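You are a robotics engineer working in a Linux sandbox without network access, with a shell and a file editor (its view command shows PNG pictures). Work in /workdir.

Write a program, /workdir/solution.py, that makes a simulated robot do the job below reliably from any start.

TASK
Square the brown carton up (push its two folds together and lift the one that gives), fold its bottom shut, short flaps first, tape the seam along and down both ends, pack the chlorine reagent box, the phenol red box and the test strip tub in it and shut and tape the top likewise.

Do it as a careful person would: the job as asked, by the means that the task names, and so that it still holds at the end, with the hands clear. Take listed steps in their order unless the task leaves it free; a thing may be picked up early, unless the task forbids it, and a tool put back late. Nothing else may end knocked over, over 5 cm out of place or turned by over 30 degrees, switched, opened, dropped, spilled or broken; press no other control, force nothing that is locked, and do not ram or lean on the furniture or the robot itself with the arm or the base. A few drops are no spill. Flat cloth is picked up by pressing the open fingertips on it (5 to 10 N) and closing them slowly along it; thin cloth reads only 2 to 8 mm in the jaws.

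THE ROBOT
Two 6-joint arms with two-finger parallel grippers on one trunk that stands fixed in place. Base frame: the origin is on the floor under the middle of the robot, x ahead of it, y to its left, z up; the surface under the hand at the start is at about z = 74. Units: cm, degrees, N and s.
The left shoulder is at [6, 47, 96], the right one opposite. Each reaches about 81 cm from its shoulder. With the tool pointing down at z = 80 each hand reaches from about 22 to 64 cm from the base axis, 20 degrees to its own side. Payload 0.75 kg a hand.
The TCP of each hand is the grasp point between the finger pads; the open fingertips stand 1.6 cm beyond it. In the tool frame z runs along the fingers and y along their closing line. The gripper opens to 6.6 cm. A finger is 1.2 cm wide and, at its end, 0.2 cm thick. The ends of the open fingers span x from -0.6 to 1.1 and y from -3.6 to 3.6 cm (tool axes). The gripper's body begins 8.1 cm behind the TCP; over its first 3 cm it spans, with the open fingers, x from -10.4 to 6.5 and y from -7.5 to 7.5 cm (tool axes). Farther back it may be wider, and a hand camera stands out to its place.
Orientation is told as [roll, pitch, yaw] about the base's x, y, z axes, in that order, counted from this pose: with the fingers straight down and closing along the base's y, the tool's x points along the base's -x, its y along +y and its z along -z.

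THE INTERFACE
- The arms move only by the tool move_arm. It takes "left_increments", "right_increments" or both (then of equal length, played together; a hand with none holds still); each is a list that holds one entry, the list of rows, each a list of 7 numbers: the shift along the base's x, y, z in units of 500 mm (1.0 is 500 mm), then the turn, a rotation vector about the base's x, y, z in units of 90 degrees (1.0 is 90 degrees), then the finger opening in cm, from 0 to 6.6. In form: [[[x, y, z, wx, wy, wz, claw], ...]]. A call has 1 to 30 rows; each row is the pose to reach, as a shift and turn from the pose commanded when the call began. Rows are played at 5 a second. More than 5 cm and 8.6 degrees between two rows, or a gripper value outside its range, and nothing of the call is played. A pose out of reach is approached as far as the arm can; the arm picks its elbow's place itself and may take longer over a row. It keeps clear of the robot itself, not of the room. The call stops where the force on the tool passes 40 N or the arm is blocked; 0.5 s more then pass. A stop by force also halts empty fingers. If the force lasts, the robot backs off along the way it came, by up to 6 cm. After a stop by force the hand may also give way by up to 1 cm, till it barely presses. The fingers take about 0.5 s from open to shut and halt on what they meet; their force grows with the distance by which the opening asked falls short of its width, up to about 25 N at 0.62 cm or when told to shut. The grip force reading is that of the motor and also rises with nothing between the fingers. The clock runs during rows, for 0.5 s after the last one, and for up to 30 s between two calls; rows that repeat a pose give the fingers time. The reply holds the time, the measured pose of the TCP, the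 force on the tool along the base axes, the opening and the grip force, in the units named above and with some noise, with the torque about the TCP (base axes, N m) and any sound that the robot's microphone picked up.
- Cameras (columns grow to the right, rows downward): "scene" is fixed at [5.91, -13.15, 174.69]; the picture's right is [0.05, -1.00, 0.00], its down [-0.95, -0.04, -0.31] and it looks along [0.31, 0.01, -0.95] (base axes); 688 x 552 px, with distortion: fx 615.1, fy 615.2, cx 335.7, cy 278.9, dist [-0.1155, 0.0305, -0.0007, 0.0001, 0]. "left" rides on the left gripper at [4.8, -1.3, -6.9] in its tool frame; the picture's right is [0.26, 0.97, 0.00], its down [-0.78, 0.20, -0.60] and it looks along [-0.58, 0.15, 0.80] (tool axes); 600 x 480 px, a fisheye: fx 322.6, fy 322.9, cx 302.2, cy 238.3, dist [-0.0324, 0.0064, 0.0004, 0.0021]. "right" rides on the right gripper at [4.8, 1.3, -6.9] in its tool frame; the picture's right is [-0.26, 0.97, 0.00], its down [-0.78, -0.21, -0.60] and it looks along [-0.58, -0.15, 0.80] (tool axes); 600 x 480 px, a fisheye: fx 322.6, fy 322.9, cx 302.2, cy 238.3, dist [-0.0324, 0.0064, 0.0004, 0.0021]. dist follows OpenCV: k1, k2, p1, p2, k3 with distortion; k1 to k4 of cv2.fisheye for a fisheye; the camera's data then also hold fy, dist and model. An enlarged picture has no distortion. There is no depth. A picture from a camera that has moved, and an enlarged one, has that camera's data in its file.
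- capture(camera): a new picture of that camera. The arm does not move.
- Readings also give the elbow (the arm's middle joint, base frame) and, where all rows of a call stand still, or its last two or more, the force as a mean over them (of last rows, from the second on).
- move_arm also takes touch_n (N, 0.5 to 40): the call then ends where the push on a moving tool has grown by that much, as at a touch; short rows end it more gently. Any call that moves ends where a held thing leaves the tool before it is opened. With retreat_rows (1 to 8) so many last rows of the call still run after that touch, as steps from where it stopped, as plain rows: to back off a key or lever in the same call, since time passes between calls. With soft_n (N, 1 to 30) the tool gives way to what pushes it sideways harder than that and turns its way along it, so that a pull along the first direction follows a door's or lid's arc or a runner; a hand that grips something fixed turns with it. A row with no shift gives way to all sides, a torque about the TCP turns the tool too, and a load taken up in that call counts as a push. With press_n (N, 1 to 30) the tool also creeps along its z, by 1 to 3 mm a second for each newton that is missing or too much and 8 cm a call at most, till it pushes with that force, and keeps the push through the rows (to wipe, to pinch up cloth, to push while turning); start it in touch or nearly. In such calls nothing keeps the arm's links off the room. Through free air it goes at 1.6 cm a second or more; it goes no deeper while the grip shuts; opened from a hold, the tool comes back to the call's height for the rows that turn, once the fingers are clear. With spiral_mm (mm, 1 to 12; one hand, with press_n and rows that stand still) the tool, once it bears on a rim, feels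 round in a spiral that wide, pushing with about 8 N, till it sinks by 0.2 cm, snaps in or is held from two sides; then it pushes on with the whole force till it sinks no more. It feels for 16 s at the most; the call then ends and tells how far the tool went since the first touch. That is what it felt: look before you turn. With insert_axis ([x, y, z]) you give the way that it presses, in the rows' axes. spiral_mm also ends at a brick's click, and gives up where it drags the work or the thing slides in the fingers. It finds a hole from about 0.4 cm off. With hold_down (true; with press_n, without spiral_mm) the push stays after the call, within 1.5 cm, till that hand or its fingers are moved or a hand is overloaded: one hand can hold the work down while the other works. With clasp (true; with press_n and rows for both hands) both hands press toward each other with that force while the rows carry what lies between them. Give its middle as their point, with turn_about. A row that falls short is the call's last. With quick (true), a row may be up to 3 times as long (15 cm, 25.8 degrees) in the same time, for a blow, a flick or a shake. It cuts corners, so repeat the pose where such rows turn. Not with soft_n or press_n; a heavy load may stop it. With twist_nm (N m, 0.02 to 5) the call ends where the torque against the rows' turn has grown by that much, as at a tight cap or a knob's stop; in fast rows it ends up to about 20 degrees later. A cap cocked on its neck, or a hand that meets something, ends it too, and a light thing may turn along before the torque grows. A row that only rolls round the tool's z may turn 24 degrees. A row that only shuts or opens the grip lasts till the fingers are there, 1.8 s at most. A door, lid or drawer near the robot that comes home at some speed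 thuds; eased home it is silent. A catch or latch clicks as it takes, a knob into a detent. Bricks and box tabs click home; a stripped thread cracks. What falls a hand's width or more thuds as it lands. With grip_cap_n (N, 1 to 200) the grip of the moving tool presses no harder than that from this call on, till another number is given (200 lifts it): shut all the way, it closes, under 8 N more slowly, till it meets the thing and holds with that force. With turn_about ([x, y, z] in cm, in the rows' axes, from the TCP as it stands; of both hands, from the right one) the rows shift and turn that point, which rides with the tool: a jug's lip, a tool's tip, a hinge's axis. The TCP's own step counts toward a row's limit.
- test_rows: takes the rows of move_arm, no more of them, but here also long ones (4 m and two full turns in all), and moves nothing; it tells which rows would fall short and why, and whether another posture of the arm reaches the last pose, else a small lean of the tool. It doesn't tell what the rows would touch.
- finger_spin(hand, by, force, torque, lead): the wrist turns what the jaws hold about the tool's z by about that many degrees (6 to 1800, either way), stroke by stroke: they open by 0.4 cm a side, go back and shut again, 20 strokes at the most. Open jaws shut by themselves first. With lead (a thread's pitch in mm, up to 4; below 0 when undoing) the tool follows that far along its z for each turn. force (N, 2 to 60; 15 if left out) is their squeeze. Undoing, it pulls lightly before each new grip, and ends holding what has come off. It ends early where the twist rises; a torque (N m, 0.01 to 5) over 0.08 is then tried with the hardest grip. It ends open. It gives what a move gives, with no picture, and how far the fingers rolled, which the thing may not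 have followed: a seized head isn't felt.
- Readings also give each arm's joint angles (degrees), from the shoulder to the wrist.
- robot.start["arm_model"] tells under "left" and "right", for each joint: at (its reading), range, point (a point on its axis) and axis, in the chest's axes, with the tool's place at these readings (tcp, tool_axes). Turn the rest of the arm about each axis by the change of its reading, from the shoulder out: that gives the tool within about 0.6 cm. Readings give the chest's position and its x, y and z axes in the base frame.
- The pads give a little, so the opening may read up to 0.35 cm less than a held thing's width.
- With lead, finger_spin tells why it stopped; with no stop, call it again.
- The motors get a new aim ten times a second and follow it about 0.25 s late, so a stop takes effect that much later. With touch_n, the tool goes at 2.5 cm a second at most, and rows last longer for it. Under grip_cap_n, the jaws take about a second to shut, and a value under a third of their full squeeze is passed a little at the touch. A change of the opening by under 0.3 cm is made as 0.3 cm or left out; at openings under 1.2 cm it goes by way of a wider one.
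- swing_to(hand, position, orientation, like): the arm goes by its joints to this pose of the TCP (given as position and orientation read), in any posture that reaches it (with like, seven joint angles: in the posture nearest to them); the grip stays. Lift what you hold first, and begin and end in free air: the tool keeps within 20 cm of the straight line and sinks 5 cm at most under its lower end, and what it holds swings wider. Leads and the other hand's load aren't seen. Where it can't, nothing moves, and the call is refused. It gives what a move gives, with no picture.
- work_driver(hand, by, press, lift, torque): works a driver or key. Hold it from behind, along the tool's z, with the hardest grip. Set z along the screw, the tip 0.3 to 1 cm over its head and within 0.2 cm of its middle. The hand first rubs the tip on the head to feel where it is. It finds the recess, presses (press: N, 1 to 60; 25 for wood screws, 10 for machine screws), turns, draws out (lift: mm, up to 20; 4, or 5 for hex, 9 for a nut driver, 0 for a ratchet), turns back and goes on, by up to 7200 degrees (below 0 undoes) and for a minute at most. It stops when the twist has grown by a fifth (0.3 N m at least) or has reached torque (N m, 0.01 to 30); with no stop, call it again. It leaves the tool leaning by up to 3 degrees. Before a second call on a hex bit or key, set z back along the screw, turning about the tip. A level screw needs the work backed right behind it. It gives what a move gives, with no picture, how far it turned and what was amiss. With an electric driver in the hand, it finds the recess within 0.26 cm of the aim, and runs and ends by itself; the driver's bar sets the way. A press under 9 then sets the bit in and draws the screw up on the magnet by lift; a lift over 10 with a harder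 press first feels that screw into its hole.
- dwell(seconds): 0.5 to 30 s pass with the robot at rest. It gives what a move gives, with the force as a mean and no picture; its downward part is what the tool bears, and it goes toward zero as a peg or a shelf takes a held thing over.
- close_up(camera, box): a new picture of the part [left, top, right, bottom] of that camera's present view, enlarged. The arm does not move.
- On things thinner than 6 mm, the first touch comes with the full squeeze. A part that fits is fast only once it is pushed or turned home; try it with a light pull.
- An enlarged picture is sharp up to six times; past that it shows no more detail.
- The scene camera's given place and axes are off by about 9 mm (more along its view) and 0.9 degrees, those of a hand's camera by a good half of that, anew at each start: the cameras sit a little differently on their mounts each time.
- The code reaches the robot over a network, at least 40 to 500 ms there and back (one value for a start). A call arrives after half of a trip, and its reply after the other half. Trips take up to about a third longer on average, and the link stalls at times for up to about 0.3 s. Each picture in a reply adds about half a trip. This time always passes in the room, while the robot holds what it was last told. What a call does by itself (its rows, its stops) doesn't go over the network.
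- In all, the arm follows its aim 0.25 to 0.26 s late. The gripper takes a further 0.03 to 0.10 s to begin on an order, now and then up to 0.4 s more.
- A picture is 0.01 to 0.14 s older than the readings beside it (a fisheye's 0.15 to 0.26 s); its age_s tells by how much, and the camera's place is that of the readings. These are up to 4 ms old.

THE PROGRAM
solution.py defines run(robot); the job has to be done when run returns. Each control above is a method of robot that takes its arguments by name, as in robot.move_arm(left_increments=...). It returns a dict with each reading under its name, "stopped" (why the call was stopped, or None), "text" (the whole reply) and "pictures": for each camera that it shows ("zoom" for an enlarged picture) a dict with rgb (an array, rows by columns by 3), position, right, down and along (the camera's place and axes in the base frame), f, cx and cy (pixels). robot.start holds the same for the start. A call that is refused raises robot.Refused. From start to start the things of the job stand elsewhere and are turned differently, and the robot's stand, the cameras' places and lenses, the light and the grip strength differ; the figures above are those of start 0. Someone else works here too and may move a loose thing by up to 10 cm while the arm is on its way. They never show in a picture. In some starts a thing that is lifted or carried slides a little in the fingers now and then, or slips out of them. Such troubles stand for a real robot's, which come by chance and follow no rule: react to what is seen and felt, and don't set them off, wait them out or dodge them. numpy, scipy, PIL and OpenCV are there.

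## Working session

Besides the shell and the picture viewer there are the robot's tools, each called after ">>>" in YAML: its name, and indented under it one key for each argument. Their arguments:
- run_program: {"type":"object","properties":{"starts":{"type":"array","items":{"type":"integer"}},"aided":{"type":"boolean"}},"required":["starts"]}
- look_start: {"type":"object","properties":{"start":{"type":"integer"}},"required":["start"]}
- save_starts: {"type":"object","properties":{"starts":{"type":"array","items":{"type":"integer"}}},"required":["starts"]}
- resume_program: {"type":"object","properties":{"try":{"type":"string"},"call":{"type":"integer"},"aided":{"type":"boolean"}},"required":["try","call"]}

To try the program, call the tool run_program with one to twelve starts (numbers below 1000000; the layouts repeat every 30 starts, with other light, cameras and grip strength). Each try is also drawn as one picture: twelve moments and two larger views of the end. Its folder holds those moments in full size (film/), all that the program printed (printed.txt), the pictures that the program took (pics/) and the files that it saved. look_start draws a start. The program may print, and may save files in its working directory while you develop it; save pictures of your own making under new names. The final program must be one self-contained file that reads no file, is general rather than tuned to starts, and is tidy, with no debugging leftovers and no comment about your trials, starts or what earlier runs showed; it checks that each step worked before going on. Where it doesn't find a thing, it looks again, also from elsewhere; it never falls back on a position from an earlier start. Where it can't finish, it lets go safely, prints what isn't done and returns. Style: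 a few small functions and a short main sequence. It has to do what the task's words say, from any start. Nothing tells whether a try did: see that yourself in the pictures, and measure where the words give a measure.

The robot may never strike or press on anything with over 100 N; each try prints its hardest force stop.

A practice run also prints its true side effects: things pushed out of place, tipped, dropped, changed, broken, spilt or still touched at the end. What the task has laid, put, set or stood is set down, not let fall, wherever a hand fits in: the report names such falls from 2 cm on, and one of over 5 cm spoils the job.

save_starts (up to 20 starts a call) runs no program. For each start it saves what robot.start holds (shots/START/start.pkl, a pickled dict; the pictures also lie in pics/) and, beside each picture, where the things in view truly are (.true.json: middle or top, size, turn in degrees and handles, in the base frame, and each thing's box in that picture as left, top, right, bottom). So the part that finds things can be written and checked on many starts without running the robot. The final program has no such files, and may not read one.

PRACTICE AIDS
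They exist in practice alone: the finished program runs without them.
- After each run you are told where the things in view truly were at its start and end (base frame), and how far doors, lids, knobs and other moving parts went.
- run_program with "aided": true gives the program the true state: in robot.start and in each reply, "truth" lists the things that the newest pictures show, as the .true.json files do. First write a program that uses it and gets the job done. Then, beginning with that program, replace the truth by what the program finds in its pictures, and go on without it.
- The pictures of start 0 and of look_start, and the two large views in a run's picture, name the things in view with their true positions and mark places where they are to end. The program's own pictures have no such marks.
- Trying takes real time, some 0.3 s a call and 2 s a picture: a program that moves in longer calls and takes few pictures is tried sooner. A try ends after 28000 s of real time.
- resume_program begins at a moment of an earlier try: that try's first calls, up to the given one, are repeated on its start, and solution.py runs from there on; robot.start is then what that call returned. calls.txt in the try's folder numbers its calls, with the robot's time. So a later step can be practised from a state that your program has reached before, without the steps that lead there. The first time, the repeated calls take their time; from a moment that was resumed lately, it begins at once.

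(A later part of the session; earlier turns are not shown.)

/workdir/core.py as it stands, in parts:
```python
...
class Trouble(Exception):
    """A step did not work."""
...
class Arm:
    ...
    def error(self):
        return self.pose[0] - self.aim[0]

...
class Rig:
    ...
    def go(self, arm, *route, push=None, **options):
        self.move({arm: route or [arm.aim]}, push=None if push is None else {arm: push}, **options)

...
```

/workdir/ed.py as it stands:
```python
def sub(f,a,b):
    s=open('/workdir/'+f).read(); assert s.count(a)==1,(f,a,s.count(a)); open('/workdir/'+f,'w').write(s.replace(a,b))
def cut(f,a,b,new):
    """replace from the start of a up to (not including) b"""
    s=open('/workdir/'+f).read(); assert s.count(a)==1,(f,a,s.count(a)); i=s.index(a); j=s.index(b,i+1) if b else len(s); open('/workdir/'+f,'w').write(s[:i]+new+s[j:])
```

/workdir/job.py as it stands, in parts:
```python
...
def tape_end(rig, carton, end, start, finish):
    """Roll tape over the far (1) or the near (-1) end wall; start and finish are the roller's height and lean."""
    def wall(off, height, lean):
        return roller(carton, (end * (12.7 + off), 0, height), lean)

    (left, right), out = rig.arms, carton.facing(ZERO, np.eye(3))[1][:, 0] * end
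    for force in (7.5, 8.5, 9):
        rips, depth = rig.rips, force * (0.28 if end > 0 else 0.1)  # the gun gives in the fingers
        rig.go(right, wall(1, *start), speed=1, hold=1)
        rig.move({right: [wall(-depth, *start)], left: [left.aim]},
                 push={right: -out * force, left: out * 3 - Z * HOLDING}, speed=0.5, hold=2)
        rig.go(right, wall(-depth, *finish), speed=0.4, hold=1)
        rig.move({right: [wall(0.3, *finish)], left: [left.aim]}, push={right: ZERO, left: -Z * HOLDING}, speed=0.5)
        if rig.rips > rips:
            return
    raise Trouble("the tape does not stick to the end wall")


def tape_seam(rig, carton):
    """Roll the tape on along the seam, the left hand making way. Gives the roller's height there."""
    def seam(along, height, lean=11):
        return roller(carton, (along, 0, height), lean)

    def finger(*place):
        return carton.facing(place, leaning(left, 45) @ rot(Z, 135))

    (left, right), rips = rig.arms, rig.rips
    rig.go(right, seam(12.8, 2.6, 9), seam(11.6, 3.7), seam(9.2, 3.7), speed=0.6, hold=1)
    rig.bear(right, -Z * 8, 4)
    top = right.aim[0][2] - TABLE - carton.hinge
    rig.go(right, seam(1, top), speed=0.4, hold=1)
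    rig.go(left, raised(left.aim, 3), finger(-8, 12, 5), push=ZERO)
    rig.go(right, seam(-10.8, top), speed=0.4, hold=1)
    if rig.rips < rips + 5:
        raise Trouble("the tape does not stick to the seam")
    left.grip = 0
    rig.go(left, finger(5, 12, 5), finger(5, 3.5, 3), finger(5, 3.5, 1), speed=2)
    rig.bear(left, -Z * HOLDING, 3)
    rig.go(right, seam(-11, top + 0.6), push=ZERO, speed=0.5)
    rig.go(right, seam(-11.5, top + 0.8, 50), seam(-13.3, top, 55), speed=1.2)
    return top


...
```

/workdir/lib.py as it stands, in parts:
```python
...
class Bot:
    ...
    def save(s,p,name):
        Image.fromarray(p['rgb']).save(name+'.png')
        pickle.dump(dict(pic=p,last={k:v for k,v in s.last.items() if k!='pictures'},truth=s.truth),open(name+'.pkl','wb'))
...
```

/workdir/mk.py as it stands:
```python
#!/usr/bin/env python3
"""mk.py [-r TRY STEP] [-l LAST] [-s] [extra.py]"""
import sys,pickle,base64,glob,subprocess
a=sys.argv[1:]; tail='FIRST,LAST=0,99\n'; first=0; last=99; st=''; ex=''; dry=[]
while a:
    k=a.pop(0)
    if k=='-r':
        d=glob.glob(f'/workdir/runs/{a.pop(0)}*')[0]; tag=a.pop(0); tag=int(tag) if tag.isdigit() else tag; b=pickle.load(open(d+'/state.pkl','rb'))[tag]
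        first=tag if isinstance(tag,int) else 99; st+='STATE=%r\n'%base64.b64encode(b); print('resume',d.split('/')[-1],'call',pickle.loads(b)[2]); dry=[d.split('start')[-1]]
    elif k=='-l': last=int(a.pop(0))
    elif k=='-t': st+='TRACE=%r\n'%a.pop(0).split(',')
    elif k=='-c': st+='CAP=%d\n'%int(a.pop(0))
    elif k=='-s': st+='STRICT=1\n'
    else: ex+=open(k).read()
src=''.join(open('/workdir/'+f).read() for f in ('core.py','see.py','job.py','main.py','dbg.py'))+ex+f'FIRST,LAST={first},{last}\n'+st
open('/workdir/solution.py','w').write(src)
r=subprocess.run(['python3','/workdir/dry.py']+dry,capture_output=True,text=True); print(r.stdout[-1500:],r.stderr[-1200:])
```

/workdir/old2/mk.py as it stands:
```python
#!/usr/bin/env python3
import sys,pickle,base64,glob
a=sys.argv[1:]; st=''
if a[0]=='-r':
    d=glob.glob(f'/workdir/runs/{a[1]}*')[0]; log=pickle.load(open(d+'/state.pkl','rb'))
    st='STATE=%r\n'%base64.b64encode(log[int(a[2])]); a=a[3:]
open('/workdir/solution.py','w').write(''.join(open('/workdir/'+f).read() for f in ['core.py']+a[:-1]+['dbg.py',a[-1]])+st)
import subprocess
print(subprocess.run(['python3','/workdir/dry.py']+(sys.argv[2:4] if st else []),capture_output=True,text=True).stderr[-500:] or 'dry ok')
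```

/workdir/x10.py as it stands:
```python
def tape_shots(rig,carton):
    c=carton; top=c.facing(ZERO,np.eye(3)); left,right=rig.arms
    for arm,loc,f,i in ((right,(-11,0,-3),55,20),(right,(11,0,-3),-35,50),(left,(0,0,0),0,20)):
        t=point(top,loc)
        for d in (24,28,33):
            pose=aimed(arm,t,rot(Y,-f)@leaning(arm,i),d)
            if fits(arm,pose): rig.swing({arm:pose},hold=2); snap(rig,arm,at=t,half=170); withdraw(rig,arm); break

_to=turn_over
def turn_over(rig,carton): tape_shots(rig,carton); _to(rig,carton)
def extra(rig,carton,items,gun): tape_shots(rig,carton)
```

```bash
cd /workdir; for r in 118_start7 119_start7; do echo "=== $r"; grep -n -E 'seam\(-11|wall\(|roller\(carton, \(-14|seam\(-10' runs/$r/log.txt | cut -c1-230; done
```

```text
=== 118_start7
14:[498] tape_e:go(right, wall(1, | R[0.01 -13.87 12.83] e[0 -0.2 0.1] F[-13 -6 -7] w2.2 C [0.4 -0.6 1.2] z86.8 t90 W=90 bb=89 bt=-1 fb=90 lb=90 rb=90
16:[500] tape_e:go(right, wall(-de| R[0.47 -9.61 17.26] e[0.5 1 -0.4] F[8 0 -9] w2.42 C [0.2 -0.4 0.2] z86.7 t90 W=90 bb=89 bt=-1 fb=90 lb=90 rb=90 ['rip']
24:[509] tape_s:go(right, seam(-10| R[-0.24 10.23 20.28] e[-0.2 -0.6 -0] F[4 6 7] w2.2 C [0.2 -0.4 0.2] z86.7 t90 W=90 bb=90 bt=-1 fb=90 lb=90 rb=90 ['rip, rip, rip']
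29:[514] tape_s:go(right, seam(-11| R[-0.26 11.06 21.02] e[-0.3 0.1 0.1] F[-1 -2 -8] w2.2 C [0.3 -0.4 0.4] z86.6 t90 W=90 bb=90 bt=-1 fb=90 ft=-1 lb=90 rb=90
30:[515] tape_s:go(right, seam(-11| R[-0.2 13.42 19.65] e[-0.2 0.1 -0.7] F[2 -2 -2] w2.2 C [0.3 -0.4 0.5] z86.6 t90 W=90 bb=90 bt=-1 fb=90 ft=-1 lb=90 rb=90
31:[516] tape_e:go(right, wall(1, | R[0.37 13.65 17.7] e[0.4 -0 1.1] F[-2 1 4] w2.2 C [0.4 -0.4 0.2] z86.6 t90 W=90 bb=90 bt=-1 fb=90 ft=-2 lb=90 rb=90 ['rip']
33:[518] tape_e:go(right, wall(-de| R[1.65 13.23 16.88] e[1.7 1.3 3.2] F[-15 6 12] w2.24 C [0.7 -1 2.3] z86.6 t90 W=90 bb=90 bt=-1 fb=90 ft=-2 lb=90 rb=90
=== 119_start7
17:[499] go(right, wall(1, *start),| [13.7 0 -4.8] e[0 0 0.2] T-0.1 F15 C[-0 0.6 1.8] p40 k-1 [-0.2 -0 0.2] ro [13.6 -0.6 -4.9] w2.17
18:[500] move({right: [wall(-depth,| [10 0.2 -5.3] e[-0.6 0.2 -0.3] T-0.86 F21 C[-0.3 0.5 1.2] p40 k8 [-0.3 0.1 0.2] ro [12.6 -0.2 -6] w2.42
19:[501] go(right, wall(-depth, *fi| [9.5 0.5 -0.4] e[-1.1 0.5 -0.4] T-0.74 F12 C[-0.3 0.4 0.7] p40 k8 [-0.3 0 0.1] ro [12.3 -0 -0.8] w2.42 ['rip']
20:[502] move({right: [wall(0.3, *f| [12.7 0 0.1] e[-0.3 0 0.1] T0.08 F16 C[-0.3 0.4 0.7] p48 k0 [-0.7 0.1 -0.1] ro [12.8 2 -0.6] w2.2
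23:[510] go(right, seam(-10.8, top)| [-10.2 -0.4 2.5] e[0.6 -0.4 -0.1] T-0.22 F8 C[-0.4 0.4 0.7] p47 k-1 [-0.6 -0 -0.1] ro [-10.3 1.3 1.9] w2.2 ['rip, rip, rip, rip']
24:[515] go(right, seam(-11, top + | [-11 -0.2 3.4] e[0 -0.2 0.2] T0.04 F10 C[-0.3 0.5 0.7] p46 k-1 [-0.5 0 -0.1] ro [-11.1 1.1 2.9] w2.2
25:[516] go(right, seam(-11.5, top | [-13.4 -0.2 2.2] e[-0.1 -0.2 -0.4] T0.51 F1 C[-0.3 0.5 0.7] p47 k-1 [-0.5 0.1 -0.1] ro [-13.3 1.2 1.6] w2.2
26:[517] go(right, wall(1, *start),| [-13.9 -0.3 -1.6] e[-0.2 -0.3 -0.5] T0.53 F1 C[-0.3 0.5 0.7] p47 k-1 [-0.4 0 -0.1] ro [-13.7 1.2 -2.1] w2.2
27:[518] move({right: [wall(-depth,| [-11.7 -0.2 -1.3] e[0.3 -0.2 -0.2] T1.01 F13 C[-0.3 0.5 0.7] p44 k-8 [-0.6 0 -0.2] ro [-13.2 0.5 -3.7] w2.34 ['rip']
28:[519] go(right, wall(-depth, *fi| [-11.6 -0.2 -3.9] e[0.3 -0.2 0.1] T0.82 F7 C[-0.3 0.5 0.7] p44 k-9 [-0.5 0 -0.2] ro [-13.3 0.4 -6.4] w2.38
29:[520] move({right: [wall(0.3, *f| [-13.1 -0.1 -4.3] e[-0.1 -0.1 -0.3] T0.39 F8 C[-0.3 0.5 0.7] p44 k-8 [-0.6 0 -0.2] ro [-14.7 0.4 -6.6] w2.34
```

```bash
cd /workdir; for r in runs/114_start* runs/113_start*; do echo "=== $r"; grep -n -E 'seam\(-11.5|wall\(1, |\[wall\(-dep|wall\(-depth, \*fin' $r/log.txt | grep -E '\[-1[0-9]' | cut -c1-200; done
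```

```text
=== runs/114_start11
62:[407] go(right, seam(-11.5, top | [-13.5 -0.1 2.1] e[-0.2 -0.1 -0.5] T0.53 F1 C[-0.1 0.4 -0.9] p42 k-1 [-0.9 -0.2 -0.1] ro [-12.9 -0.3 1.5] w2.16
63:[408] go(right, wall(1, *start),| [-13.8 -0.2 -1.5] e[-0.1 -0.2 -0.5] T0.57 F1 C[-0.1 0.4 -0.9] p41 k-2 [-0.9 -0.2 -0] ro [-13.4 -0.5 -2.3] w2.16
64:[409] move({right: [wall(-depth,| [-12.5 0.1 -1.2] e[-0.5 0.1 -0.2] T1.14 F14 C[-0.1 0.4 -0.7] p41 k-6 [-1 -0.2 -0.1] ro [-12.9 -0.5 -3] w2.27 ['rip']
=== runs/114_start13
63:[418] go(right, seam(-11.5, top | [-13.7 -0.1 2.1] e[-0.4 -0.1 -0.3] T0.49 F10 C[-0.2 0.2 0.7] p42 k-1 [-0.1 0.2 -0.6] ro [-14.1 -0.6 1.5] w2.17
64:[419] go(right, wall(1, *start),| [-14 -0 -1.7] e[-0.3 -0 -0.4] T0.45 F1 C[-0.2 0.2 0.7] p42 k-2 [-0.1 0.2 -0.6] ro [-14.5 -0.5 -2.3] w2.17
65:[420] move({right: [wall(-depth,| [-12.5 0 -1.5] e[-0.6 0 -0.1] T0.86 F15 C[-0.1 0.3 0.7] p41 k-3 [-0.1 0.1 -0.5] ro [-13.1 -0.8 -2.2] w2.21 ['rip']
167:[732] go(right, seam(-11.5, top | [-13.5 0 2] e[-0.2 0 -0.6] T0.5 F9 C[-0.5 0.2 0.1] p42 k-2 [-0.5 0.2 -0.7] ro [-13.7 -0.7 1.1] w2.16
168:[733] go(right, wall(1, *start),| [-13.9 0 -1.8] e[-0.2 0 -0.6] T0.54 F1 C[-0.5 0.2 0.1] p42 k-2 [-0.4 0.2 -0.7] ro [-14 -0.7 -2.6] w2.16
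169:[734] move({right: [wall(-depth,| [-12.3 -0 -1.6] e[-0.4 -0 -0.4] T0.8 F15 C[-0.5 0.2 0.1] p41 k-5 [-0.4 0.2 -0.7] ro [-13.3 -1.1 -3.2] w2.21 ['rip']
=== runs/114_start16
60:[398] go(right, seam(-11.5, top | [-13.9 -0.1 1.6] e[-0.6 -0.1 -0.6] T0.5 F9 C[-0.2 0.4 0.8] p40 k-0 [-0.1 0.4 0.2] ro [-14.1 -0.4 1.2] w2.16
61:[399] go(right, wall(1, *start),| [-14 -0.1 -2.1] e[-0.3 -0.1 -0.6] T0.51 F1 C[-0.2 0.4 0.8] p40 k-0 [-0.1 0.4 0.3] ro [-14.1 -0.5 -2.5] w2.16
62:[400] move({right: [wall(-depth,| [-12.2 -0 -1.7] e[-0.3 -0 -0.2] T0.84 F14 C[-0.2 0.4 0.8] p40 k-5 [-0.1 0.3 0.3] ro [-13.4 -0.4 -3.1] w2.21 ['rip']
143:[578] go(right, seam(-11.5, top | [-13.7 0.1 3.4] e[-0.4 0.1 0.1] T0.55 F5 C[-0.7 1.2 6.4] p46 k-1 [-1 0.3 -0.9] ro [-13.2 0.6 2.3] w2.16
144:[579] go(right, wall(1, *start),| [-14.3 0.3 0.7] e[-0.6 0.3 1.2] T-0.05 F6 C[-0.7 1.2 6.4] p44 k-1 [-1 0.3 -0.8] ro [-13.7 0.3 -0.3] w2.16 ['rip']
145:[580] move({right: [wall(-depth,| [-13.3 0.7 1] e[-1.4 0.7 1.5] T0.44 F16 C[-0.1 1.4 7.1] p43 k-2 [-1 0.3 -0.8] ro [-13.1 0.4 -0.3] w2.16
=== runs/114_start19
66:[449] go(right, seam(-11.5, top | [-13.7 0.2 2.9] e[-0.4 0.2 0.1] T0.55 F0 C[-0.2 0.3 0.3] p45 k-0 [-0.5 0.3 -0.1] ro [-13.5 1.2 2.3] w2.19
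67:[450] go(right, wall(1, *start),| [-14 0.1 -1] e[-0.3 0.1 -0.1] T0.52 F1 C[-0.2 0.3 0.3] p46 k-1 [-0.5 0.2 -0.1] ro [-13.9 1.2 -1.7] w2.19
68:[451] move({right: [wall(-depth,| [-11.6 0 -0.8] e[0.4 0 0.1] T0.76 F14 C[-0.2 0.3 0.3] p44 k-9 [-0.7 0.1 -0.2] ro [-13.2 0.6 -3.4] w2.37 ['rip']
180:[816] go(right, seam(-11.5, top | [-13.6 -0.1 2.3] e[-0.3 -0.1 -0.3] T0.5 F9 C[-0.1 0.1 -0.1] p47 k-0 [-0.6 0.2 -0.3] ro [-13.3 1.1 1.7] w2.19
181:[817] go(right, wall(1, *start),| [-13.8 0.1 -1.4] e[-0.1 0.1 -0.3] T0.39 F2 C[-0.1 0.1 -0.1] p47 k-1 [-0.6 0.2 -0.3] ro [-13.6 1.3 -2.1] w2.19
182:[818] move({right: [wall(-depth,| [-11.4 -0.2 -1.2] e[0.6 -0.2 -0.1] T0.6 F15 C[-0.1 0.1 -0.1] p43 k-9 [-0.7 0.2 -0.3] ro [-13.1 -0.1 -3.9] w2.37 ['rip']
=== runs/114_start25
67:[429] go(right, seam(-11.5, top | [-13.8 0.3 2.1] e[-0.5 0.3 -0.3] T0.53 F2 C[0.1 0.6 0.2] p46 k0 [-0.8 -0.2 -0.4] ro [-13 1.3 1.9] w2.19
68:[430] go(right, wall(1, *start),| [-14 0.2 -1.5] e[-0.3 0.2 -0.3] T0.53 F2 C[0.1 0.6 0.2] p46 k-0 [-0.7 -0.3 -0.3] ro [-13.3 1.3 -1.7] w2.19
69:[431] move({right: [wall(-depth,| [-11.8 0.2 -1.5] e[0.2 0.2 -0.3] T0.99 F14 C[0.1 0.6 0.2] p41 k-8 [-0.7 -0.2 -0.4] ro [-12.9 -0.4 -3.6] w2.37 ['snap, rip']
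171:[734] go(right, seam(-11.5, top | [-13.5 0 2.1] e[-0.2 0 -0.2] T0.52 F9 C[-0.2 0.2 0.4] p44 k0 [-0.8 -0.3 -0.5] ro [-12.6 0.1 1.9] w2.19
172:[735] go(right, wall(1, *start),| [-14 0.6 -0.4] e[-0.3 0.6 0.9] T-0.09 F6 C[-0.2 0.2 0.4] p41 k1 [-0.8 -0.2 -0.4] ro [-13 0 -0.4] w2.19 ['rip']
173:[736] move({right: [wall(-depth,| [-13.6 1.1 -0.1] e[-1.7 1.1 1.3] T0.42 F16 C[-0.2 0.2 0.5] p39 k-1 [-0.7 -0.2 -0.3] ro [-13.1 0 -0.6] w2.19
=== runs/114_start28
66:[428] go(right, seam(-11.5, top | [-13.7 0.1 2.7] e[-0.4 0.1 -0.4] T0.53 F2 C[-0.2 0.3 1] p43 k-0 [-0.6 0.5 -0.3] ro [-13.6 0.1 1.9] w2.19
67:[429] go(right, wall(1, *start),| [-14.1 0.1 -1.1] e[-0.4 0.1 -0.5] T0.5 F1 C[-0.2 0.3 1] p43 k-1 [-0.5 0.5 -0.3] ro [-14 0.1 -1.9] w2.19
68:[430] move({right: [wall(-depth,| [-12.7 0.2 -0.7] e[-0.8 0.2 -0.1] T0.93 F15 C[-0.1 0.3 0.9] p42 k-3 [-0.5 0.5 -0.4] ro [-13.2 -0.2 -2] w2.21 ['rip']
213:[847] go(right, seam(-11.5, top | [-13.3 0.2 2.8] e[0 0.2 -0.2] T0.48 F9 C[-0.4 0.2 -0.2] p42 k-0 [-0.6 0.4 -0.6] ro [-13.1 -0.4 2] w2.16
214:[848] go(right, wall(1, *start),| [-13.5 -0 -0.9] e[0.2 -0 -0.2] T0.53 F1 C[-0.4 0.2 -0.2] p42 k-1 [-0.6 0.5 -0.6] ro [-13.4 -0.6 -1.7] w2.16
215:[849] move({right: [wall(-depth,| [-12.3 0.3 -0.6] e[-0.3 0.3 0.1] T1.07 F15 C[-0.3 0.2 0.2] p40 k-5 [-0.6 0.4 -0.6] ro [-13.2 -0.8 -2.4] w2.23 ['rip']
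=== runs/114_start3
61:[391] go(right, seam(-11.5, top | [-13.8 -0.1 1.4] e[-0.5 -0.1 -0.8] T0.52 F1 C[-0.1 0.6 0.1] p41 k-1 [-0.3 -0.4 0.1] ro [-13.6 -0.3 1.3] w2.18
62:[392] go(right, wall(1, *start),| [-14.2 -0.2 -2.3] e[-0.5 -0.2 -0.8] T0.53 F2 C[-0.1 0.6 0.1] p41 k-1 [-0.3 -0.5 0.1] ro [-13.8 -0.2 -2.2] w2.18
63:[393] move({right: [wall(-depth,| [-12.7 0.2 -1.9] e[-0.7 0.2 -0.3] T0.93 F14 C[-0.1 0.7 0] p40 k-4 [-0.3 -0.5 0.1] ro [-13.2 -0.5 -2.7] w2.22 ['rip']
162:[708] go(right, seam(-11.5, top | [-13.7 0.1 1.6] e[-0.4 0.1 -0.5] T0.51 F8 C[-0 0.4 -0.2] p41 k-2 [-0.3 -0.5 0.1] ro [-13.6 -0.3 1.4] w2.18
163:[709] go(right, wall(1, *start),| [-14.2 0.1 -2.1] e[-0.5 0.1 -0.4] T0.52 F1 C[-0 0.4 -0.2] p40 k-1 [-0.3 -0.4 0.1] ro [-14 -0.3 -2.1] w2.18
164:[710] move({right: [wall(-depth,| [-12.5 0.3 -1.9] e[-0.5 0.3 -0.3] T1.06 F15 C[0 0.3 -0.4] p39 k-4 [-0.3 -0.4 0.1] ro [-12.9 -0.7 -2.7] w2.22 ['rip']
=== runs/114_start7
74:[518] go(right, seam(-11.5, top | [-13.6 -0.4 2.4] e[-0.3 -0.4 -0.6] T0.49 F3 C[0 0.7 0.8] p46 k-1 [-0.4 0.1 -0.1] ro [-13.4 0.7 1.9] w2.2
75:[519] go(right, wall(1, *start),| [-14 -0.1 -1.2] e[-0.3 -0.1 -0.5] T0.45 F1 C[0 0.7 0.8] p45 k-1 [-0.5 0 -0.1] ro [-13.8 0.9 -1.7] w2.17
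76:[520] move({right: [wall(-depth,| [-11.6 -0.2 -1] e[0.3 -0.2 -0.3] T0.83 F14 C[0 0.7 0.8] p43 k-7 [-0.5 0 -0] ro [-13 0.3 -3] w2.34 ['rip']
178:[820] go(right, seam(-11.5, top | [-13.5 0.2 2] e[-0.2 0.2 -0.6] T0.44 F10 C[-0.2 0.8 -0.1] p44 k-1 [-0.3 0.2 0.7] ro [-13.5 1.7 1.5] w2.2
179:[821] go(right, wall(1, *start),| [-13.8 0.1 -1.7] e[-0.1 0.1 -0.6] T0.48 F1 C[-0.2 0.8 -0.1] p44 k-1 [-0.3 0.1 0.7] ro [-13.8 1.4 -2.2] w2.2
180:[822] move({right: [wall(-depth,| [-11.7 -0 -1.5] e[0.3 -0 -0.5] T0.82 F14 C[-0.2 0.8 -0.1] p43 k-7 [-0.4 0.1 0.7] ro [-13.2 1.1 -3.6] w2.34 ['rip']
=== runs/113_start13
=== runs/113_start19
=== runs/113_start2
65:[402] go(right, seam(-11.5, top | [-13.9 -0 3.1] e[-0.6 -0 -0.3] T0.53 F3 C[-0.2 0.3 -0.1] p47 k-1 [-0.9 0.1 -0.5] ro [-13.4 1.1 2.2] w2.18
66:[403] go(right, wall(1, *start),| [-14.2 -0 -0.6] e[-0.5 -0 -0.3] T0.5 F1 C[-0.2 0.3 -0.1] p47 k-1 [-1 0.1 -0.5] ro [-13.7 1.2 -1.5] w2.18
67:[404] move({right: [wall(-depth,| [-11.6 -0.2 -0.4] e[0.3 -0.2 -0.1] T0.89 F14 C[-0.2 0.3 -0.1] p43 k-10 [-1.1 0.1 -0.6] ro [-13.3 -0.3 -3.5] w2.41 ['rip']
191:[806] go(right, seam(-11.5, top | [-13.6 0.3 2.6] e[-0.3 0.3 -0.3] T0.47 F9 C[0.1 0.7 -0] p47 k-1 [-0.7 0 0.1] ro [-13.3 2.2 1.9] w2.18
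192:[807] go(right, wall(1, *start),| [-13.9 0.3 -1] e[-0.2 0.3 -0.2] T0.54 F1 C[0.1 0.7 -0] p47 k-1 [-0.7 0.1 0.1] ro [-13.7 2.2 -1.7] w2.18
193:[808] move({right: [wall(-depth,| [-11.3 -0 -1.1] e[0.7 -0 -0.2] T0.67 F14 C[0.1 0.7 -0] p44 k-9 [-0.8 0 0.1] ro [-12.9 0.9 -3.8] w2.41 ['rip']
=== runs/113_start25
=== runs/113_start3
62:[407] go(right, seam(-11.5, top | [-13.6 -0.2 2.1] e[-0.3 -0.2 -0.6] T0.5 F8 C[0.1 0.3 0.1] p41 k-1 [-0.3 -0.4 -0.2] ro [-13.3 -0.7 2.1] w2.18
63:[408] go(right, wall(1, *start),| [-14 -0.1 -1.6] e[-0.3 -0.1 -0.6] T0.51 F0 C[0.1 0.3 0.1] p41 k-1 [-0.3 -0.4 -0.2] ro [-13.7 -0.5 -1.7] w2.18
64:[409] move({right: [wall(-depth,| [-12.8 -0 -1.6] e[-0.9 -0 -0.6] T0.97 F15 C[0.1 0.3 0.1] p40 k-3 [-0.3 -0.4 -0.2] ro [-13 -0.8 -2] w2.2 ['rip']
=== runs/113_start7
73:[495] go(right, seam(-11.5, top | [-13.5 -0.1 2.4] e[-0.2 -0.1 -0.6] T0.51 F9 C[-0 0.4 0.2] p44 k-1 [-0.5 0.1 0.1] ro [-13.4 0.8 1.9] w2.2
74:[496] go(right, wall(1, *start),| [-13.8 -0.2 -1.2] e[-0.1 -0.2 -0.5] T0.52 F1 C[-0 0.4 0.2] p44 k-0 [-0.5 0 0.1] ro [-13.4 0.6 -1.6] w2.2
75:[497] move({right: [wall(-depth,| [-11.6 -0.2 -1] e[0.3 -0.2 -0.3] T0.89 F14 C[0 0.5 0.2] p43 k-8 [-0.6 -0 0] ro [-13 0.3 -3.2] w2.38 ['rip']
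```

```bash
cd /workdir; ls; grep -c snap runs/11[0-9]*/log.txt; grep -h snap runs/11[0-9]*/log.txt | cut -c1-60 | sed 's/^\[[0-9]*\] //' | cut -c1-28 | sort | uniq -c; sed -n 165,178p runs/114_start25/log.txt | cut -c1-220
```

```text
an20.py
an21.py
an22.py
an23.py
an24.py
an25.py
an26.py
an27.py
an28.py
an29.py
an30.py
an31.py
an32.py
an33.py
an34.py
an35.py
an36.py
an37.py
an40.py
an41.py
an42.py
an43.py
an44.py
an45.py
an46.py
an47.py
an50.py
an51.py
an52.py
an53.py
core.py
dbg.py
dev.py
dry.py
dry_extra.py
e1.py
ed.py
job.py
kin.py
lg
lib.py
main.py
mk.py
mk.sh
mont.py
ms
off.py
old
old2
pics
reg.py
reg2.py
runs
see.py
shots
solution.py
st.py
start0
tab.py
tr_
v
x.py
x1.py
x10.py
x11.py
x12.py
x2.py
x3.py
x4.py
x5.py
x6.py
x7.py
x8.py
x9.py
runs/110_start0/log.txt:1
runs/110_start1/log.txt:0
runs/110_start17/log.txt:0
runs/110_start20/log.txt:0
runs/110_start28/log.txt:0
runs/110_start5/log.txt:0
runs/111_start20/log.txt:0
runs/112_start20/log.txt:0
runs/113_start13/log.txt:0
runs/113_start19/log.txt:0
runs/113_start2/log.txt:4
runs/113_start25/log.txt:0
runs/113_start3/log.txt:1
runs/113_start7/log.txt:1
runs/114_start11/log.txt:1
runs/114_start13/log.txt:4
runs/114_start16/log.txt:3
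runs/114_start19/log.txt:4
runs/114_start25/log.txt:4
runs/114_start28/log.txt:4
runs/114_start3/log.txt:4
runs/114_start7/log.txt:4
runs/115_start7/log.txt:0
runs/116_start7/log.txt:0
runs/117_start7/log.txt:0
runs/118_start7/log.txt:0
runs/119_start7/log.txt:1
     21 go(right, roller(carton, (| 
      4 go(right, seam(1, top), sp| 
     10 go(right, wall(-depth, *fi| 
      1 move({right: [wall(-depth,| 
[719] go(right, wall(-depth, *fi| [9.3 0.2 -0.7] e[-1.1 0.2 -0.7] T-0.69 F20 C[-0.2 0.2 0.4] p46 k9 [-0.6 -0.3 -0.6] ro [12.6 1.3 -1.3] w2.4 ['rip, snap, rip, rip']
[720] move({right: [wall(0.3, *f| [12.9 -0.1 -0.1] e[-0.1 -0.1 -0.1] T-0.03 F16 C[-0.2 0.2 0.4] p46 k1 [-0.7 -0.3 -0.8] ro [13.6 0.6 -0.8] w2.21
[721] go(right, seam(12.8, 2.6, | [9.2 -0 3.2] e[-0 -0 -0.5] T0.32 F15 C[-0.2 0.2 0.4] p46 k1 [-0.8 -0.3 -0.8] ro [10.1 0.7 2.5] w2.19
[725] go(right, seam(1, top), sp| [1.8 -0.3 2.3] e[0.8 -0.3 -0] T0.08 F11 C[-0.2 0.2 0.4] p44 k0 [-0.7 -0.3 -0.6] ro [2.4 -0.2 1.7] w2.19 ['rip', 'rip, rip']
[728] go(right, seam(-10.8, top)| [-10.3 -0.2 2.3] e[0.5 -0.2 -0] T0.06 F9 C[-0.2 0.2 0.4] p44 k0 [-0.7 -0.4 -0.5] ro [-9.7 -0.2 1.7] w2.19 ['rip, rip, rip, rip']
[733] go(right, seam(-11, top + | [-11 -0.1 2.8] e[-0 -0.1 -0.1] T0.2 F8 C[-0.2 0.2 0.4] p44 k0 [-0.7 -0.3 -0.6] ro [-10.5 0 2.1] w2.19
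[734] go(right, seam(-11.5, top | [-13.5 0 2.1] e[-0.2 0 -0.2] T0.52 F9 C[-0.2 0.2 0.4] p44 k0 [-0.8 -0.3 -0.5] ro [-12.6 0.1 1.9] w2.19
[735] go(right, wall(1, *start),| [-14 0.6 -0.4] e[-0.3 0.6 0.9] T-0.09 F6 C[-0.2 0.2 0.4] p41 k1 [-0.8 -0.2 -0.4] ro [-13 0 -0.4] w2.19 ['rip']
[736] move({right: [wall(-depth,| [-13.6 1.1 -0.1] e[-1.7 1.1 1.3] T0.42 F16 C[-0.2 0.2 0.5] p39 k-1 [-0.7 -0.2 -0.3] ro [-13.1 0 -0.6] w2.19
[737] go(right, wall(-depth, *fi| [-13.3 2.1 -1.1] e[-1.3 2.1 3.2] T-0.31 F19 C[0.8 0.4 2.6] p35 k2 [-0.6 -0.1 -0.3] ro [-12.2 -0.2 -0.6] w2.22
[738] move({right: [wall(0.3, *f| [-13.9 1.6 -2] e[-0.9 1.6 2.2] T-0.95 F6 C[0.8 0.4 2.6] p36 k6 [-0.7 -0 -0.3] ro [-12.2 -0.5 -0.7] w2.3
[739] go(right, roller(carton, (| [-7.8 -18.2 5.7] e[0.2 -0.2 -0.3] T-0.01 F9 C[0.8 0.4 2.6] p44 k-2 [-0.8 -0.1 -0.5] ro [-8 -18.2 4.8] w2.21 ['snap']
[741] (rig, *rig.arms, height=98| [-8 -18 12.8] e[-0 0 -0.2] T0.11 F11 C[0.6 0.5 2.8] p44 k-2 [-0.8 -0.2 -0.6] ro [-8.3 -18 12.1] w2.21
[742] swing({arm: (CARRY, DOWN)}| [9.6 -41.7 16.5] e[-0 -0 0] T-0.47 F10 C[0.6 0.5 2.8] p48 k-0 [-0.7 -0 -0.7] ro [-4.5 -41.7 2.8] w2.19
```

```bash
cd /workdir; ls v | head -80; ls runs/119_start7; cat ms
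```

```text
all0.jpg
all1.jpg
cal.pkl
fm_left.npy
fm_right.npy
id.pkl
layouts.json
m.jpg
p17.png
p26.png
p27.png
p28.png
see_old.py
x12.pkl
x22.pkl
x3.pkl
a00.pkl
a00.png
a01.pkl
a01.png
a02.pkl
a02.png
calls.txt
f0451.pkl
f0453.pkl
f0457.pkl
f0459.pkl
f0473.pkl
f0535.pkl
film
film.png
log.txt
pics
printed.txt
solution.py
state.pkl
#!/usr/bin/env python3
"""ms RUN glob [cols] [crop l,t,r,b] [size]"""
import sys,glob
from PIL import Image
a=sys.argv; fs=sorted(glob.glob(f'/workdir/runs/{a[1]}*/{a[2]}.png')); cols=int(a[3]) if len(a)>3 else 4
ims=[Image.open(f).convert('RGB') for f in fs]
if len(a)>4 and a[4]!='-': ims=[im.crop(tuple(map(int,a[4].split(',')))) for im in ims]
w=int(a[5]) if len(a)>5 else 1280//cols; h=w*ims[0].size[1]//ims[0].size[0]
W=Image.new('RGB',(w*min(cols,len(ims)),h*((len(ims)+cols-1)//cols)))
for i,im in enumerate(ims): W.paste(im.resize((w,h),Image.LANCZOS),(i%cols*w,i//cols*h))
W.save('/workdir/v/m.jpg',quality=90); print(len(ims))
```

```bash
cd /workdir; ls runs/119_start7/pics | head -50; grep -n -i -E 'wiper|blade' *.py old*/*.py | head
```

```text
500_right.json
500_right.png
503_left.json
503_left.png
504_right.json
504_right.png
506_right.json
506_right.png
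508_right.json
508_right.png
510_right.json
510_right.png
512_right.json
512_right.png
527_left.json
527_left.png
591_left.json
591_left.png
592_right.json
592_right.png
594_right.json
594_right.png
595_zoom.json
595_zoom.png
599_right.json
599_right.png
600_zoom.json
600_zoom.png
604_left.json
604_left.png
605_zoom.json
605_zoom.png
```

```bash
cd /workdir; python3 -c "
from PIL import Image
ims=[Image.open(f'runs/119_start7/pics/{n}_right.png') for n in (504,506,508,510)]
W=Image.new('RGB',(1200,960))
for i,im in enumerate(ims): W.paste(im,(i%2*600,i//2*480))
W.save('v/m.jpg',quality=92)"
```

```text
(no output)
```

View /workdir/v/m.jpg

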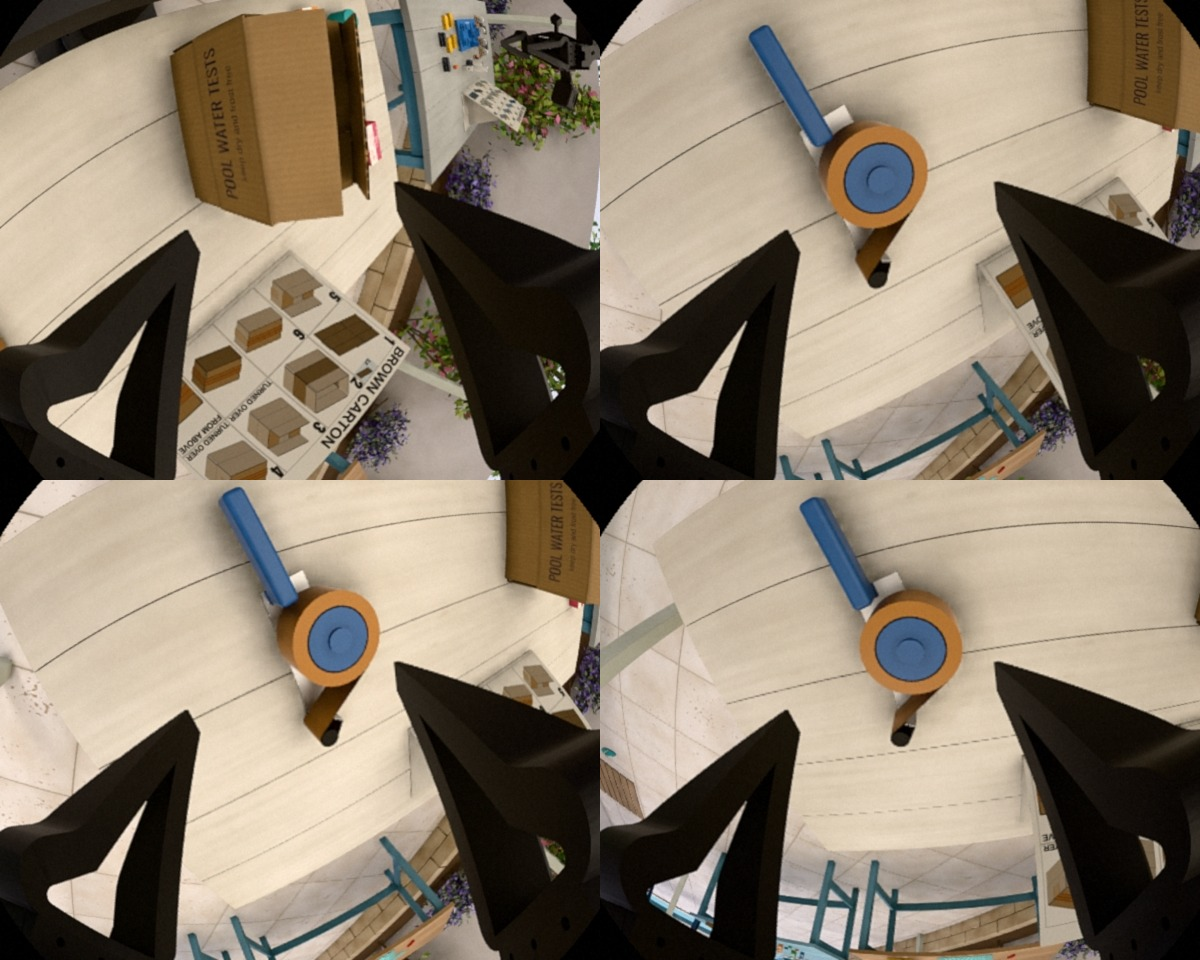

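```bash
cd /workdir; cat > e1.py <<'E'
from ed import *
sub('job.py','''        rips, depth = rig.rips, force * (0.28 if end > 0 else 0.1)  # the gun gives in the fingers
        rig.go(right, wall(1, *start), speed=1, hold=1)
''','''        for off in (1.2, 2, 2.8):
            rig.go(right, wall(off, *start), speed=1, hold=1)
            if right.error[2] < 0.4:  # or else its nose hangs on the edge
                break
        rips, depth = rig.rips, force * (0.28 if end > 0 else 0.1)  # the gun gives in the fingers
''')
sub('job.py','''        if rig.rips > rips:
            return
    raise Trouble("the tape does not stick to the end wall")''','''        if rig.rips > rips and right.error[2] < 1.2:
            return
    raise Trouble("the tape does not stick to the end wall")''')
sub('job.py','seam(-13.3, top, 55)','seam(-13.6, top, 55)')
E
python3 e1.py; grep -h -E 'wall\(0.3, \*f' runs/114_*/log.txt | sed -E 's/.*\| \[([-0-9.]+) .*e(\[[^]]*\]).*/\1 \2/' | tr '\n' ';'; python3 mk.py -r 114_start25 14 -c 200 x1.py x10.py
```

```text
12.9 [-0.1 -0.2 -0.1];-13 [0 -0.2 -0.3];12.9 [-0.1 -0.1 -0.1];-13.2 [-0.2 -0.2 -0.2];13 [-0 -0.1 -0.2];12.7 [-0.3 -0.1 -0.2];-13.2 [-0.2 -0.1 -0.3];12.8 [-0.2 0 -0.1];-13.3 [-0.3 -0.2 -0.5];13 [0 0.1 0.1];13.1 [0.1 -0.1 -0.1];13 [-0 -0.1 0.2];12.9 [-0.1 0.1 0.2];12.8 [-0.2 0.1 0.1];12.9 [-0.1 -0 0.1];-14 [-1 1.1 2.4];12.8 [-0.2 0.2 0.1];-13.1 [-0.1 0.1 -0.2];13 [0 0 0];-13.1 [-0.1 -0.1 -0.2];12.7 [-0.3 0.2 0];-13.3 [-0.3 0.1 -0.3];13 [0 -0.2 -0.2];12.9 [-0.1 -0.1 -0.1];-13.9 [-0.9 1.6 2.2];12.9 [-0.1 0.2 0.1];-13.1 [-0.1 0 -0.3];13.2 [0.2 0.2 -0];13.1 [0.1 0.1 0];-12.9 [0.1 0.1 -0.1];13 [-0 0 -0.2];-13.4 [-0.4 -0.4 -0.6];12.9 [-0.1 0.2 0.1];-13.4 [-0.4 0.2 -0.5];12.9 [-0.1 -0.1 -0];-13 [-0 -0.2 -0.3];12.9 [-0.1 0.1 -0.2];-13.1 [-0.1 0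 -0.6];resume 114_start25 call 661
25 dry ['[722] == end t=0']
 
```

>>> resume_program:
  try: "114_start25"
  call: 661
  aided: true

```text
start 25: the program ran to its end; ended at 1433 s after 107 calls; force stops 1, the hardest at 46 N; side effects: none; picture: runs/120_start25/film.png
truly, at the start (base frame, cm): brown carton middle [44.2, -10.9, 74.2], turned -81.0 degrees; chlorine reagent box middle [30.1, 6.3, 75.7], turned 69.0 degrees; brown carton inside top [39.8, -11.6, 81.8], turned -81.0 degrees; phenol red box middle [43.1, 17.0, 75.5], turned 9.0 degrees; test strip tub middle [53.7, 19.9, 76.2], turned 125.0 degrees; brown carton back bottom flap middle [37.8, -27.1, 75.1], turned to 0.0 degrees (shut 90.0, open 0.0); brown carton front bottom flap middle [35.5, -12.3, 74.2], turned to 0.0 degrees (shut 90.0, open 0.0); brown carton back wall middle [46.6, -25.7, 75.1], turned to 178.0 degrees (shut 90.0, open 0.0); brown carton left bottom flap middle [35.3, -8.8, 74.8], turned to 0.0 degrees (shut 90.0, open 0.0); brown carton left wall middle [43.7, -7.4, 74.8], turned to 2.0 degrees (shut 90.0, open 0.0); brown carton back top flap middle [55.4, -24.3, 75.1], turned to 0.0 degrees (shut 90.0, open 0.0); brown carton front top flap middle [53.0, -9.5, 74.2], turned to 0.0 degrees (shut 90.0, open 0.0); brown carton left top flap middle [52.1, -6.1, 74.8], turned to 0.0 degrees (shut 90.0, open 0.0)
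truly, at the end (base frame, cm): brown carton middle [37.9, 0.8, 79.2], turned -11.0 degrees; brown carton back top flap middle [35.9, -10.5, 84.3], turned to 90.3 degrees (shut 90.0, open 0.0); brown carton back wall middle [35.2, -14.3, 79.2], turned to 90.7 degrees (shut 90.0, open 0.0); brown carton right top flap middle [43.8, -8.1, 83.9], turned to 90.0 degrees (shut 90.0, open 0.0); brown carton left top flap middle [29.3, -5.3, 83.9], turned to 90.0 degrees (shut 90.0, open 0.0); brown carton front top flap middle [37.2, -2.9, 84.3], turned to 90.3 degrees (shut 90.0, open 0.0); brown carton right wall middle [47.5, -8.8, 79.2], turned to 89.3 degrees (shut 90.0, open 0.0); brown carton left wall middle [25.6, -4.7, 79.2], turned to 89.3 degrees (shut 90.0, open 0.0)
truly, parts that move: brown carton back bottom flap turns from 90 (shut) to 0 (open) degrees: 0 at the start, -1.3 to 90.3 on the way, 90 at the end; brown carton front bottom flap turns from 90 (shut) to 0 (open) degrees: 0 at the start, -1.4 to 90.3 on the way, 90 at the end; brown carton back wall turns from 90 (shut) to 0 (open) degrees: 178 at the start, 51.8 to 178 on the way, 90.7 at the end; brown carton left bottom flap turns from 90 (shut) to 0 (open) degrees: 0 at the start, 0 to 145 on the way, 89.7 at the end; brown carton left wall turns from 90 (shut) to 0 (open) degrees: 2 at the start, 2 to 128.2 on the way, 89.3 at the end; brown carton back top flap turns from 90 (shut) to 0 (open) degrees: 0 at the start, -2 to 90.3 on the way, 90.3 at the end; brown carton front top flap turns from 90 (shut) to 0 (open) degrees: 0 at the start, -3.6 to 90.3 on the way, 90.3 at the end; brown carton left top flap turns from 90 (shut) to 0 (open) degrees: 0 at the start, 0 to 145.3 on the way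, 90 at the end
```

```bash
cd /workdir; grep -E 'seam\(-11|wall\(|roller\(carton, \(|find' runs/120_start25/log.txt | cut -c1-210; ./ms 120 'a*' 3
```

```text
[665] find carton lr [36.8 -7.2 78.9 91.5 88 88 44 47.6] err [-0.1 0.3 0.6] s0.94 moved 0.1 W=88 bb=90 bt=44 fb=90 ft=41 lb=90 lt=88 rb=90 rt=87
[667] find tape g r [56.3 -56.3 26.1] err [-0.1 0 0.1] s0.88 moved 0.9
[673] find tape g rrr [56.3 -56.2 26.1] err [-0.1 0.1 0.1] s0.94 moved 0.0
[675] find tape g r [56.2 -56.3 26.3] err [-0.2 0 0.3] s0.91 moved 0.1
[704] go(arm, roller(carton, (1,| [1 -14.7 -2.8] e[-0 -0.1 -0.1] T0.24 F10 C[-0.2 0.4 -0.3] p48 k0 [-0.5 -0 -0.6] ro [1.2 -13.5 -3.5] w2.19
[707] go(arm, roller(carton, (1,| [1.3 -9.3 -3] e[0.3 -0 0] T0.19 F1 C[-0.2 0.4 -0.3] p40 k-0 [-0.4 -0 -0.5] ro [1.3 -10.5 -3.4] w2.19
[709] go(arm, roller(carton, (3,| [14.2 0.1 -5.2] e[-0.3 0.1 -0.2] T0.36 F13 C[-0.2 0.4 -0.3] p39 k0 [-0.3 -0.1 -0.6] ro [14.4 -1.3 -5.4] w2.19
[711] go(right, wall(off, *start| [14.1 -0.3 -5.2] e[0.2 -0.3 -0.2] T-0.07 F16 C[-0.2 0.4 -0.3] p39 k0 [-0.4 -0.1 -0.5] ro [14.2 -1.7 -5.5] w2.19
[712] move({right: [wall(-depth,| [9.8 0.1 -5.6] e[-0.8 0.1 -0.6] T-0.78 F21 C[-0.2 0.4 -0.3] p39 k8 [-0.5 -0 -0.6] ro [12.5 -1.2 -6.4] w2.38
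[713] go(right, wall(-depth, *fi| [9.6 0.2 -0.6] e[-1 0.2 -0.6] T-0.54 F19 C[-0.2 0.4 -0.3] p39 k8 [-0.5 -0 -0.6] ro [12.4 -1.2 -1.1] w2.38
[714] move({right: [wall(0.3, *f| [12.9 -0.2 -0.3] e[-0.1 -0.2 -0.3] T0.21 F14 C[-0.2 0.4 -0.3] p46 k1 [-0.7 -0.1 -0.7] ro [13.4 0.5 -1] w2.19
[715] go(right, wall(off, *start| [14 -0.2 -5.2] e[0.1 -0.2 -0.2] T-0.14 F15 C[-0.2 0.4 -0.3] p46 k0 [-0.7 -0.1 -0.7] ro [14.2 0.5 -6] w2.19
[716] move({right: [wall(-depth,| [9.7 0.1 -5.5] e[-0.6 0.1 -0.5] T-0.99 F22 C[-0.2 0.4 -0.3] p46 k8 [-0.8 -0.1 -0.7] ro [12.6 0.8 -6.7] w2.37 ['rip']
[717] go(right, wall(-depth, *fi| [9.3 0.2 -0.6] e[-1 0.2 -0.6] T-0.79 F21 C[-0.2 0.4 -0.3] p44 k9 [-0.8 -0.1 -0.7] ro [12.5 0.5 -1.5] w2.38 ['rip, snap, rip, rip']
[718] move({right: [wall(0.3, *f| [12.9 -0.2 -0.3] e[-0.1 -0.2 -0.3] T0.29 F13 C[-0.2 0.4 -0.3] p45 k2 [-1 -0.1 -0.8] ro [13.9 -0.2 -1.3] w2.19
[731] go(right, seam(-11, top + | [-11.1 -0 3] e[-0.1 -0 -0.1] T0.11 F11 C[-0.2 0.4 -0.3] p43 k1 [-1 -0.3 -0.7] ro [-10.4 -0.5 2.1] w2.18
[732] go(right, seam(-11.5, top | [-13.8 -0 2.2] e[-0.2 -0 -0.4] T0.55 F9 C[-0.2 0.4 -0.3] p42 k-1 [-1.1 -0.3 -0.6] ro [-13 -0.5 1.6] w2.18
[733] go(right, wall(off, *start| [-14.1 0.7 -0.2] e[-0.2 0.7 1] T-0.04 F5 C[-0.2 0.4 -0.3] p41 k-0 [-1.1 -0.2 -0.5] ro [-13.1 -0.2 -0.5] w2.18 ['rip']
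[734] go(right, wall(off, *start| [-14.2 0.3 -0.4] e[0.5 0.3 0.8] T-0.28 F8 C[-0.2 0.4 -0.3] p42 k0 [-1 -0.2 -0.5] ro [-13.2 -0.3 -0.6] w2.18
[735] go(right, wall(off, *start| [-15.6 0.1 -1.4] e[-0.1 0.1 -0.3] T0.39 F8 C[-0.2 0.4 -0.3] p41 k-1 [-1 -0.2 -0.5] ro [-14.8 -0.6 -1.9] w2.18
[736] move({right: [wall(-depth,| [-12.4 0.4 -1.1] e[-0.4 0.4 0] T0.74 F14 C[-0.2 0.4 -0.3] p39 k-7 [-1.2 -0.2 -0.6] ro [-13.2 -1.2 -3.4] w2.3 ['rip']
[737] go(right, wall(-depth, *fi| [-12.3 0.3 -3.9] e[-0.3 0.3 0.2] T1.21 F8 C[-0.2 0.4 -0.3] p38 k-8 [-1.1 -0.2 -0.6] ro [-13.3 -1.4 -6.3] w2.32 ['rip, snap, rip']
[738] move({right: [wall(0.3, *f| [-13 0 -4.3] e[0 0 -0.2] T0.32 F8 C[-0.2 0.4 -0.3] p39 k-8 [-1.1 -0.2 -0.6] ro [-14.1 -1.6 -6.7] w2.32
[739] go(right, roller(carton, (| [-7.8 -18.1 5.7] e[0.2 -0.1 -0.3] T-0.03 F10 C[-0.2 0.4 -0.3] p39 k-7 [-1.3 -0 -0.8] ro [-9.9 -19.7 4.3] w2.26 ['snap']
[753] find carton lr [36.5 -6.7 78.9 91.4 97 97 102.5 100] err [-0 0 -0.5] s0.91 moved 0.5 W=89 bb=90 bt=90 fb=90 ft=90 lb=90 lt=90 rb=90 rt=90
3
```

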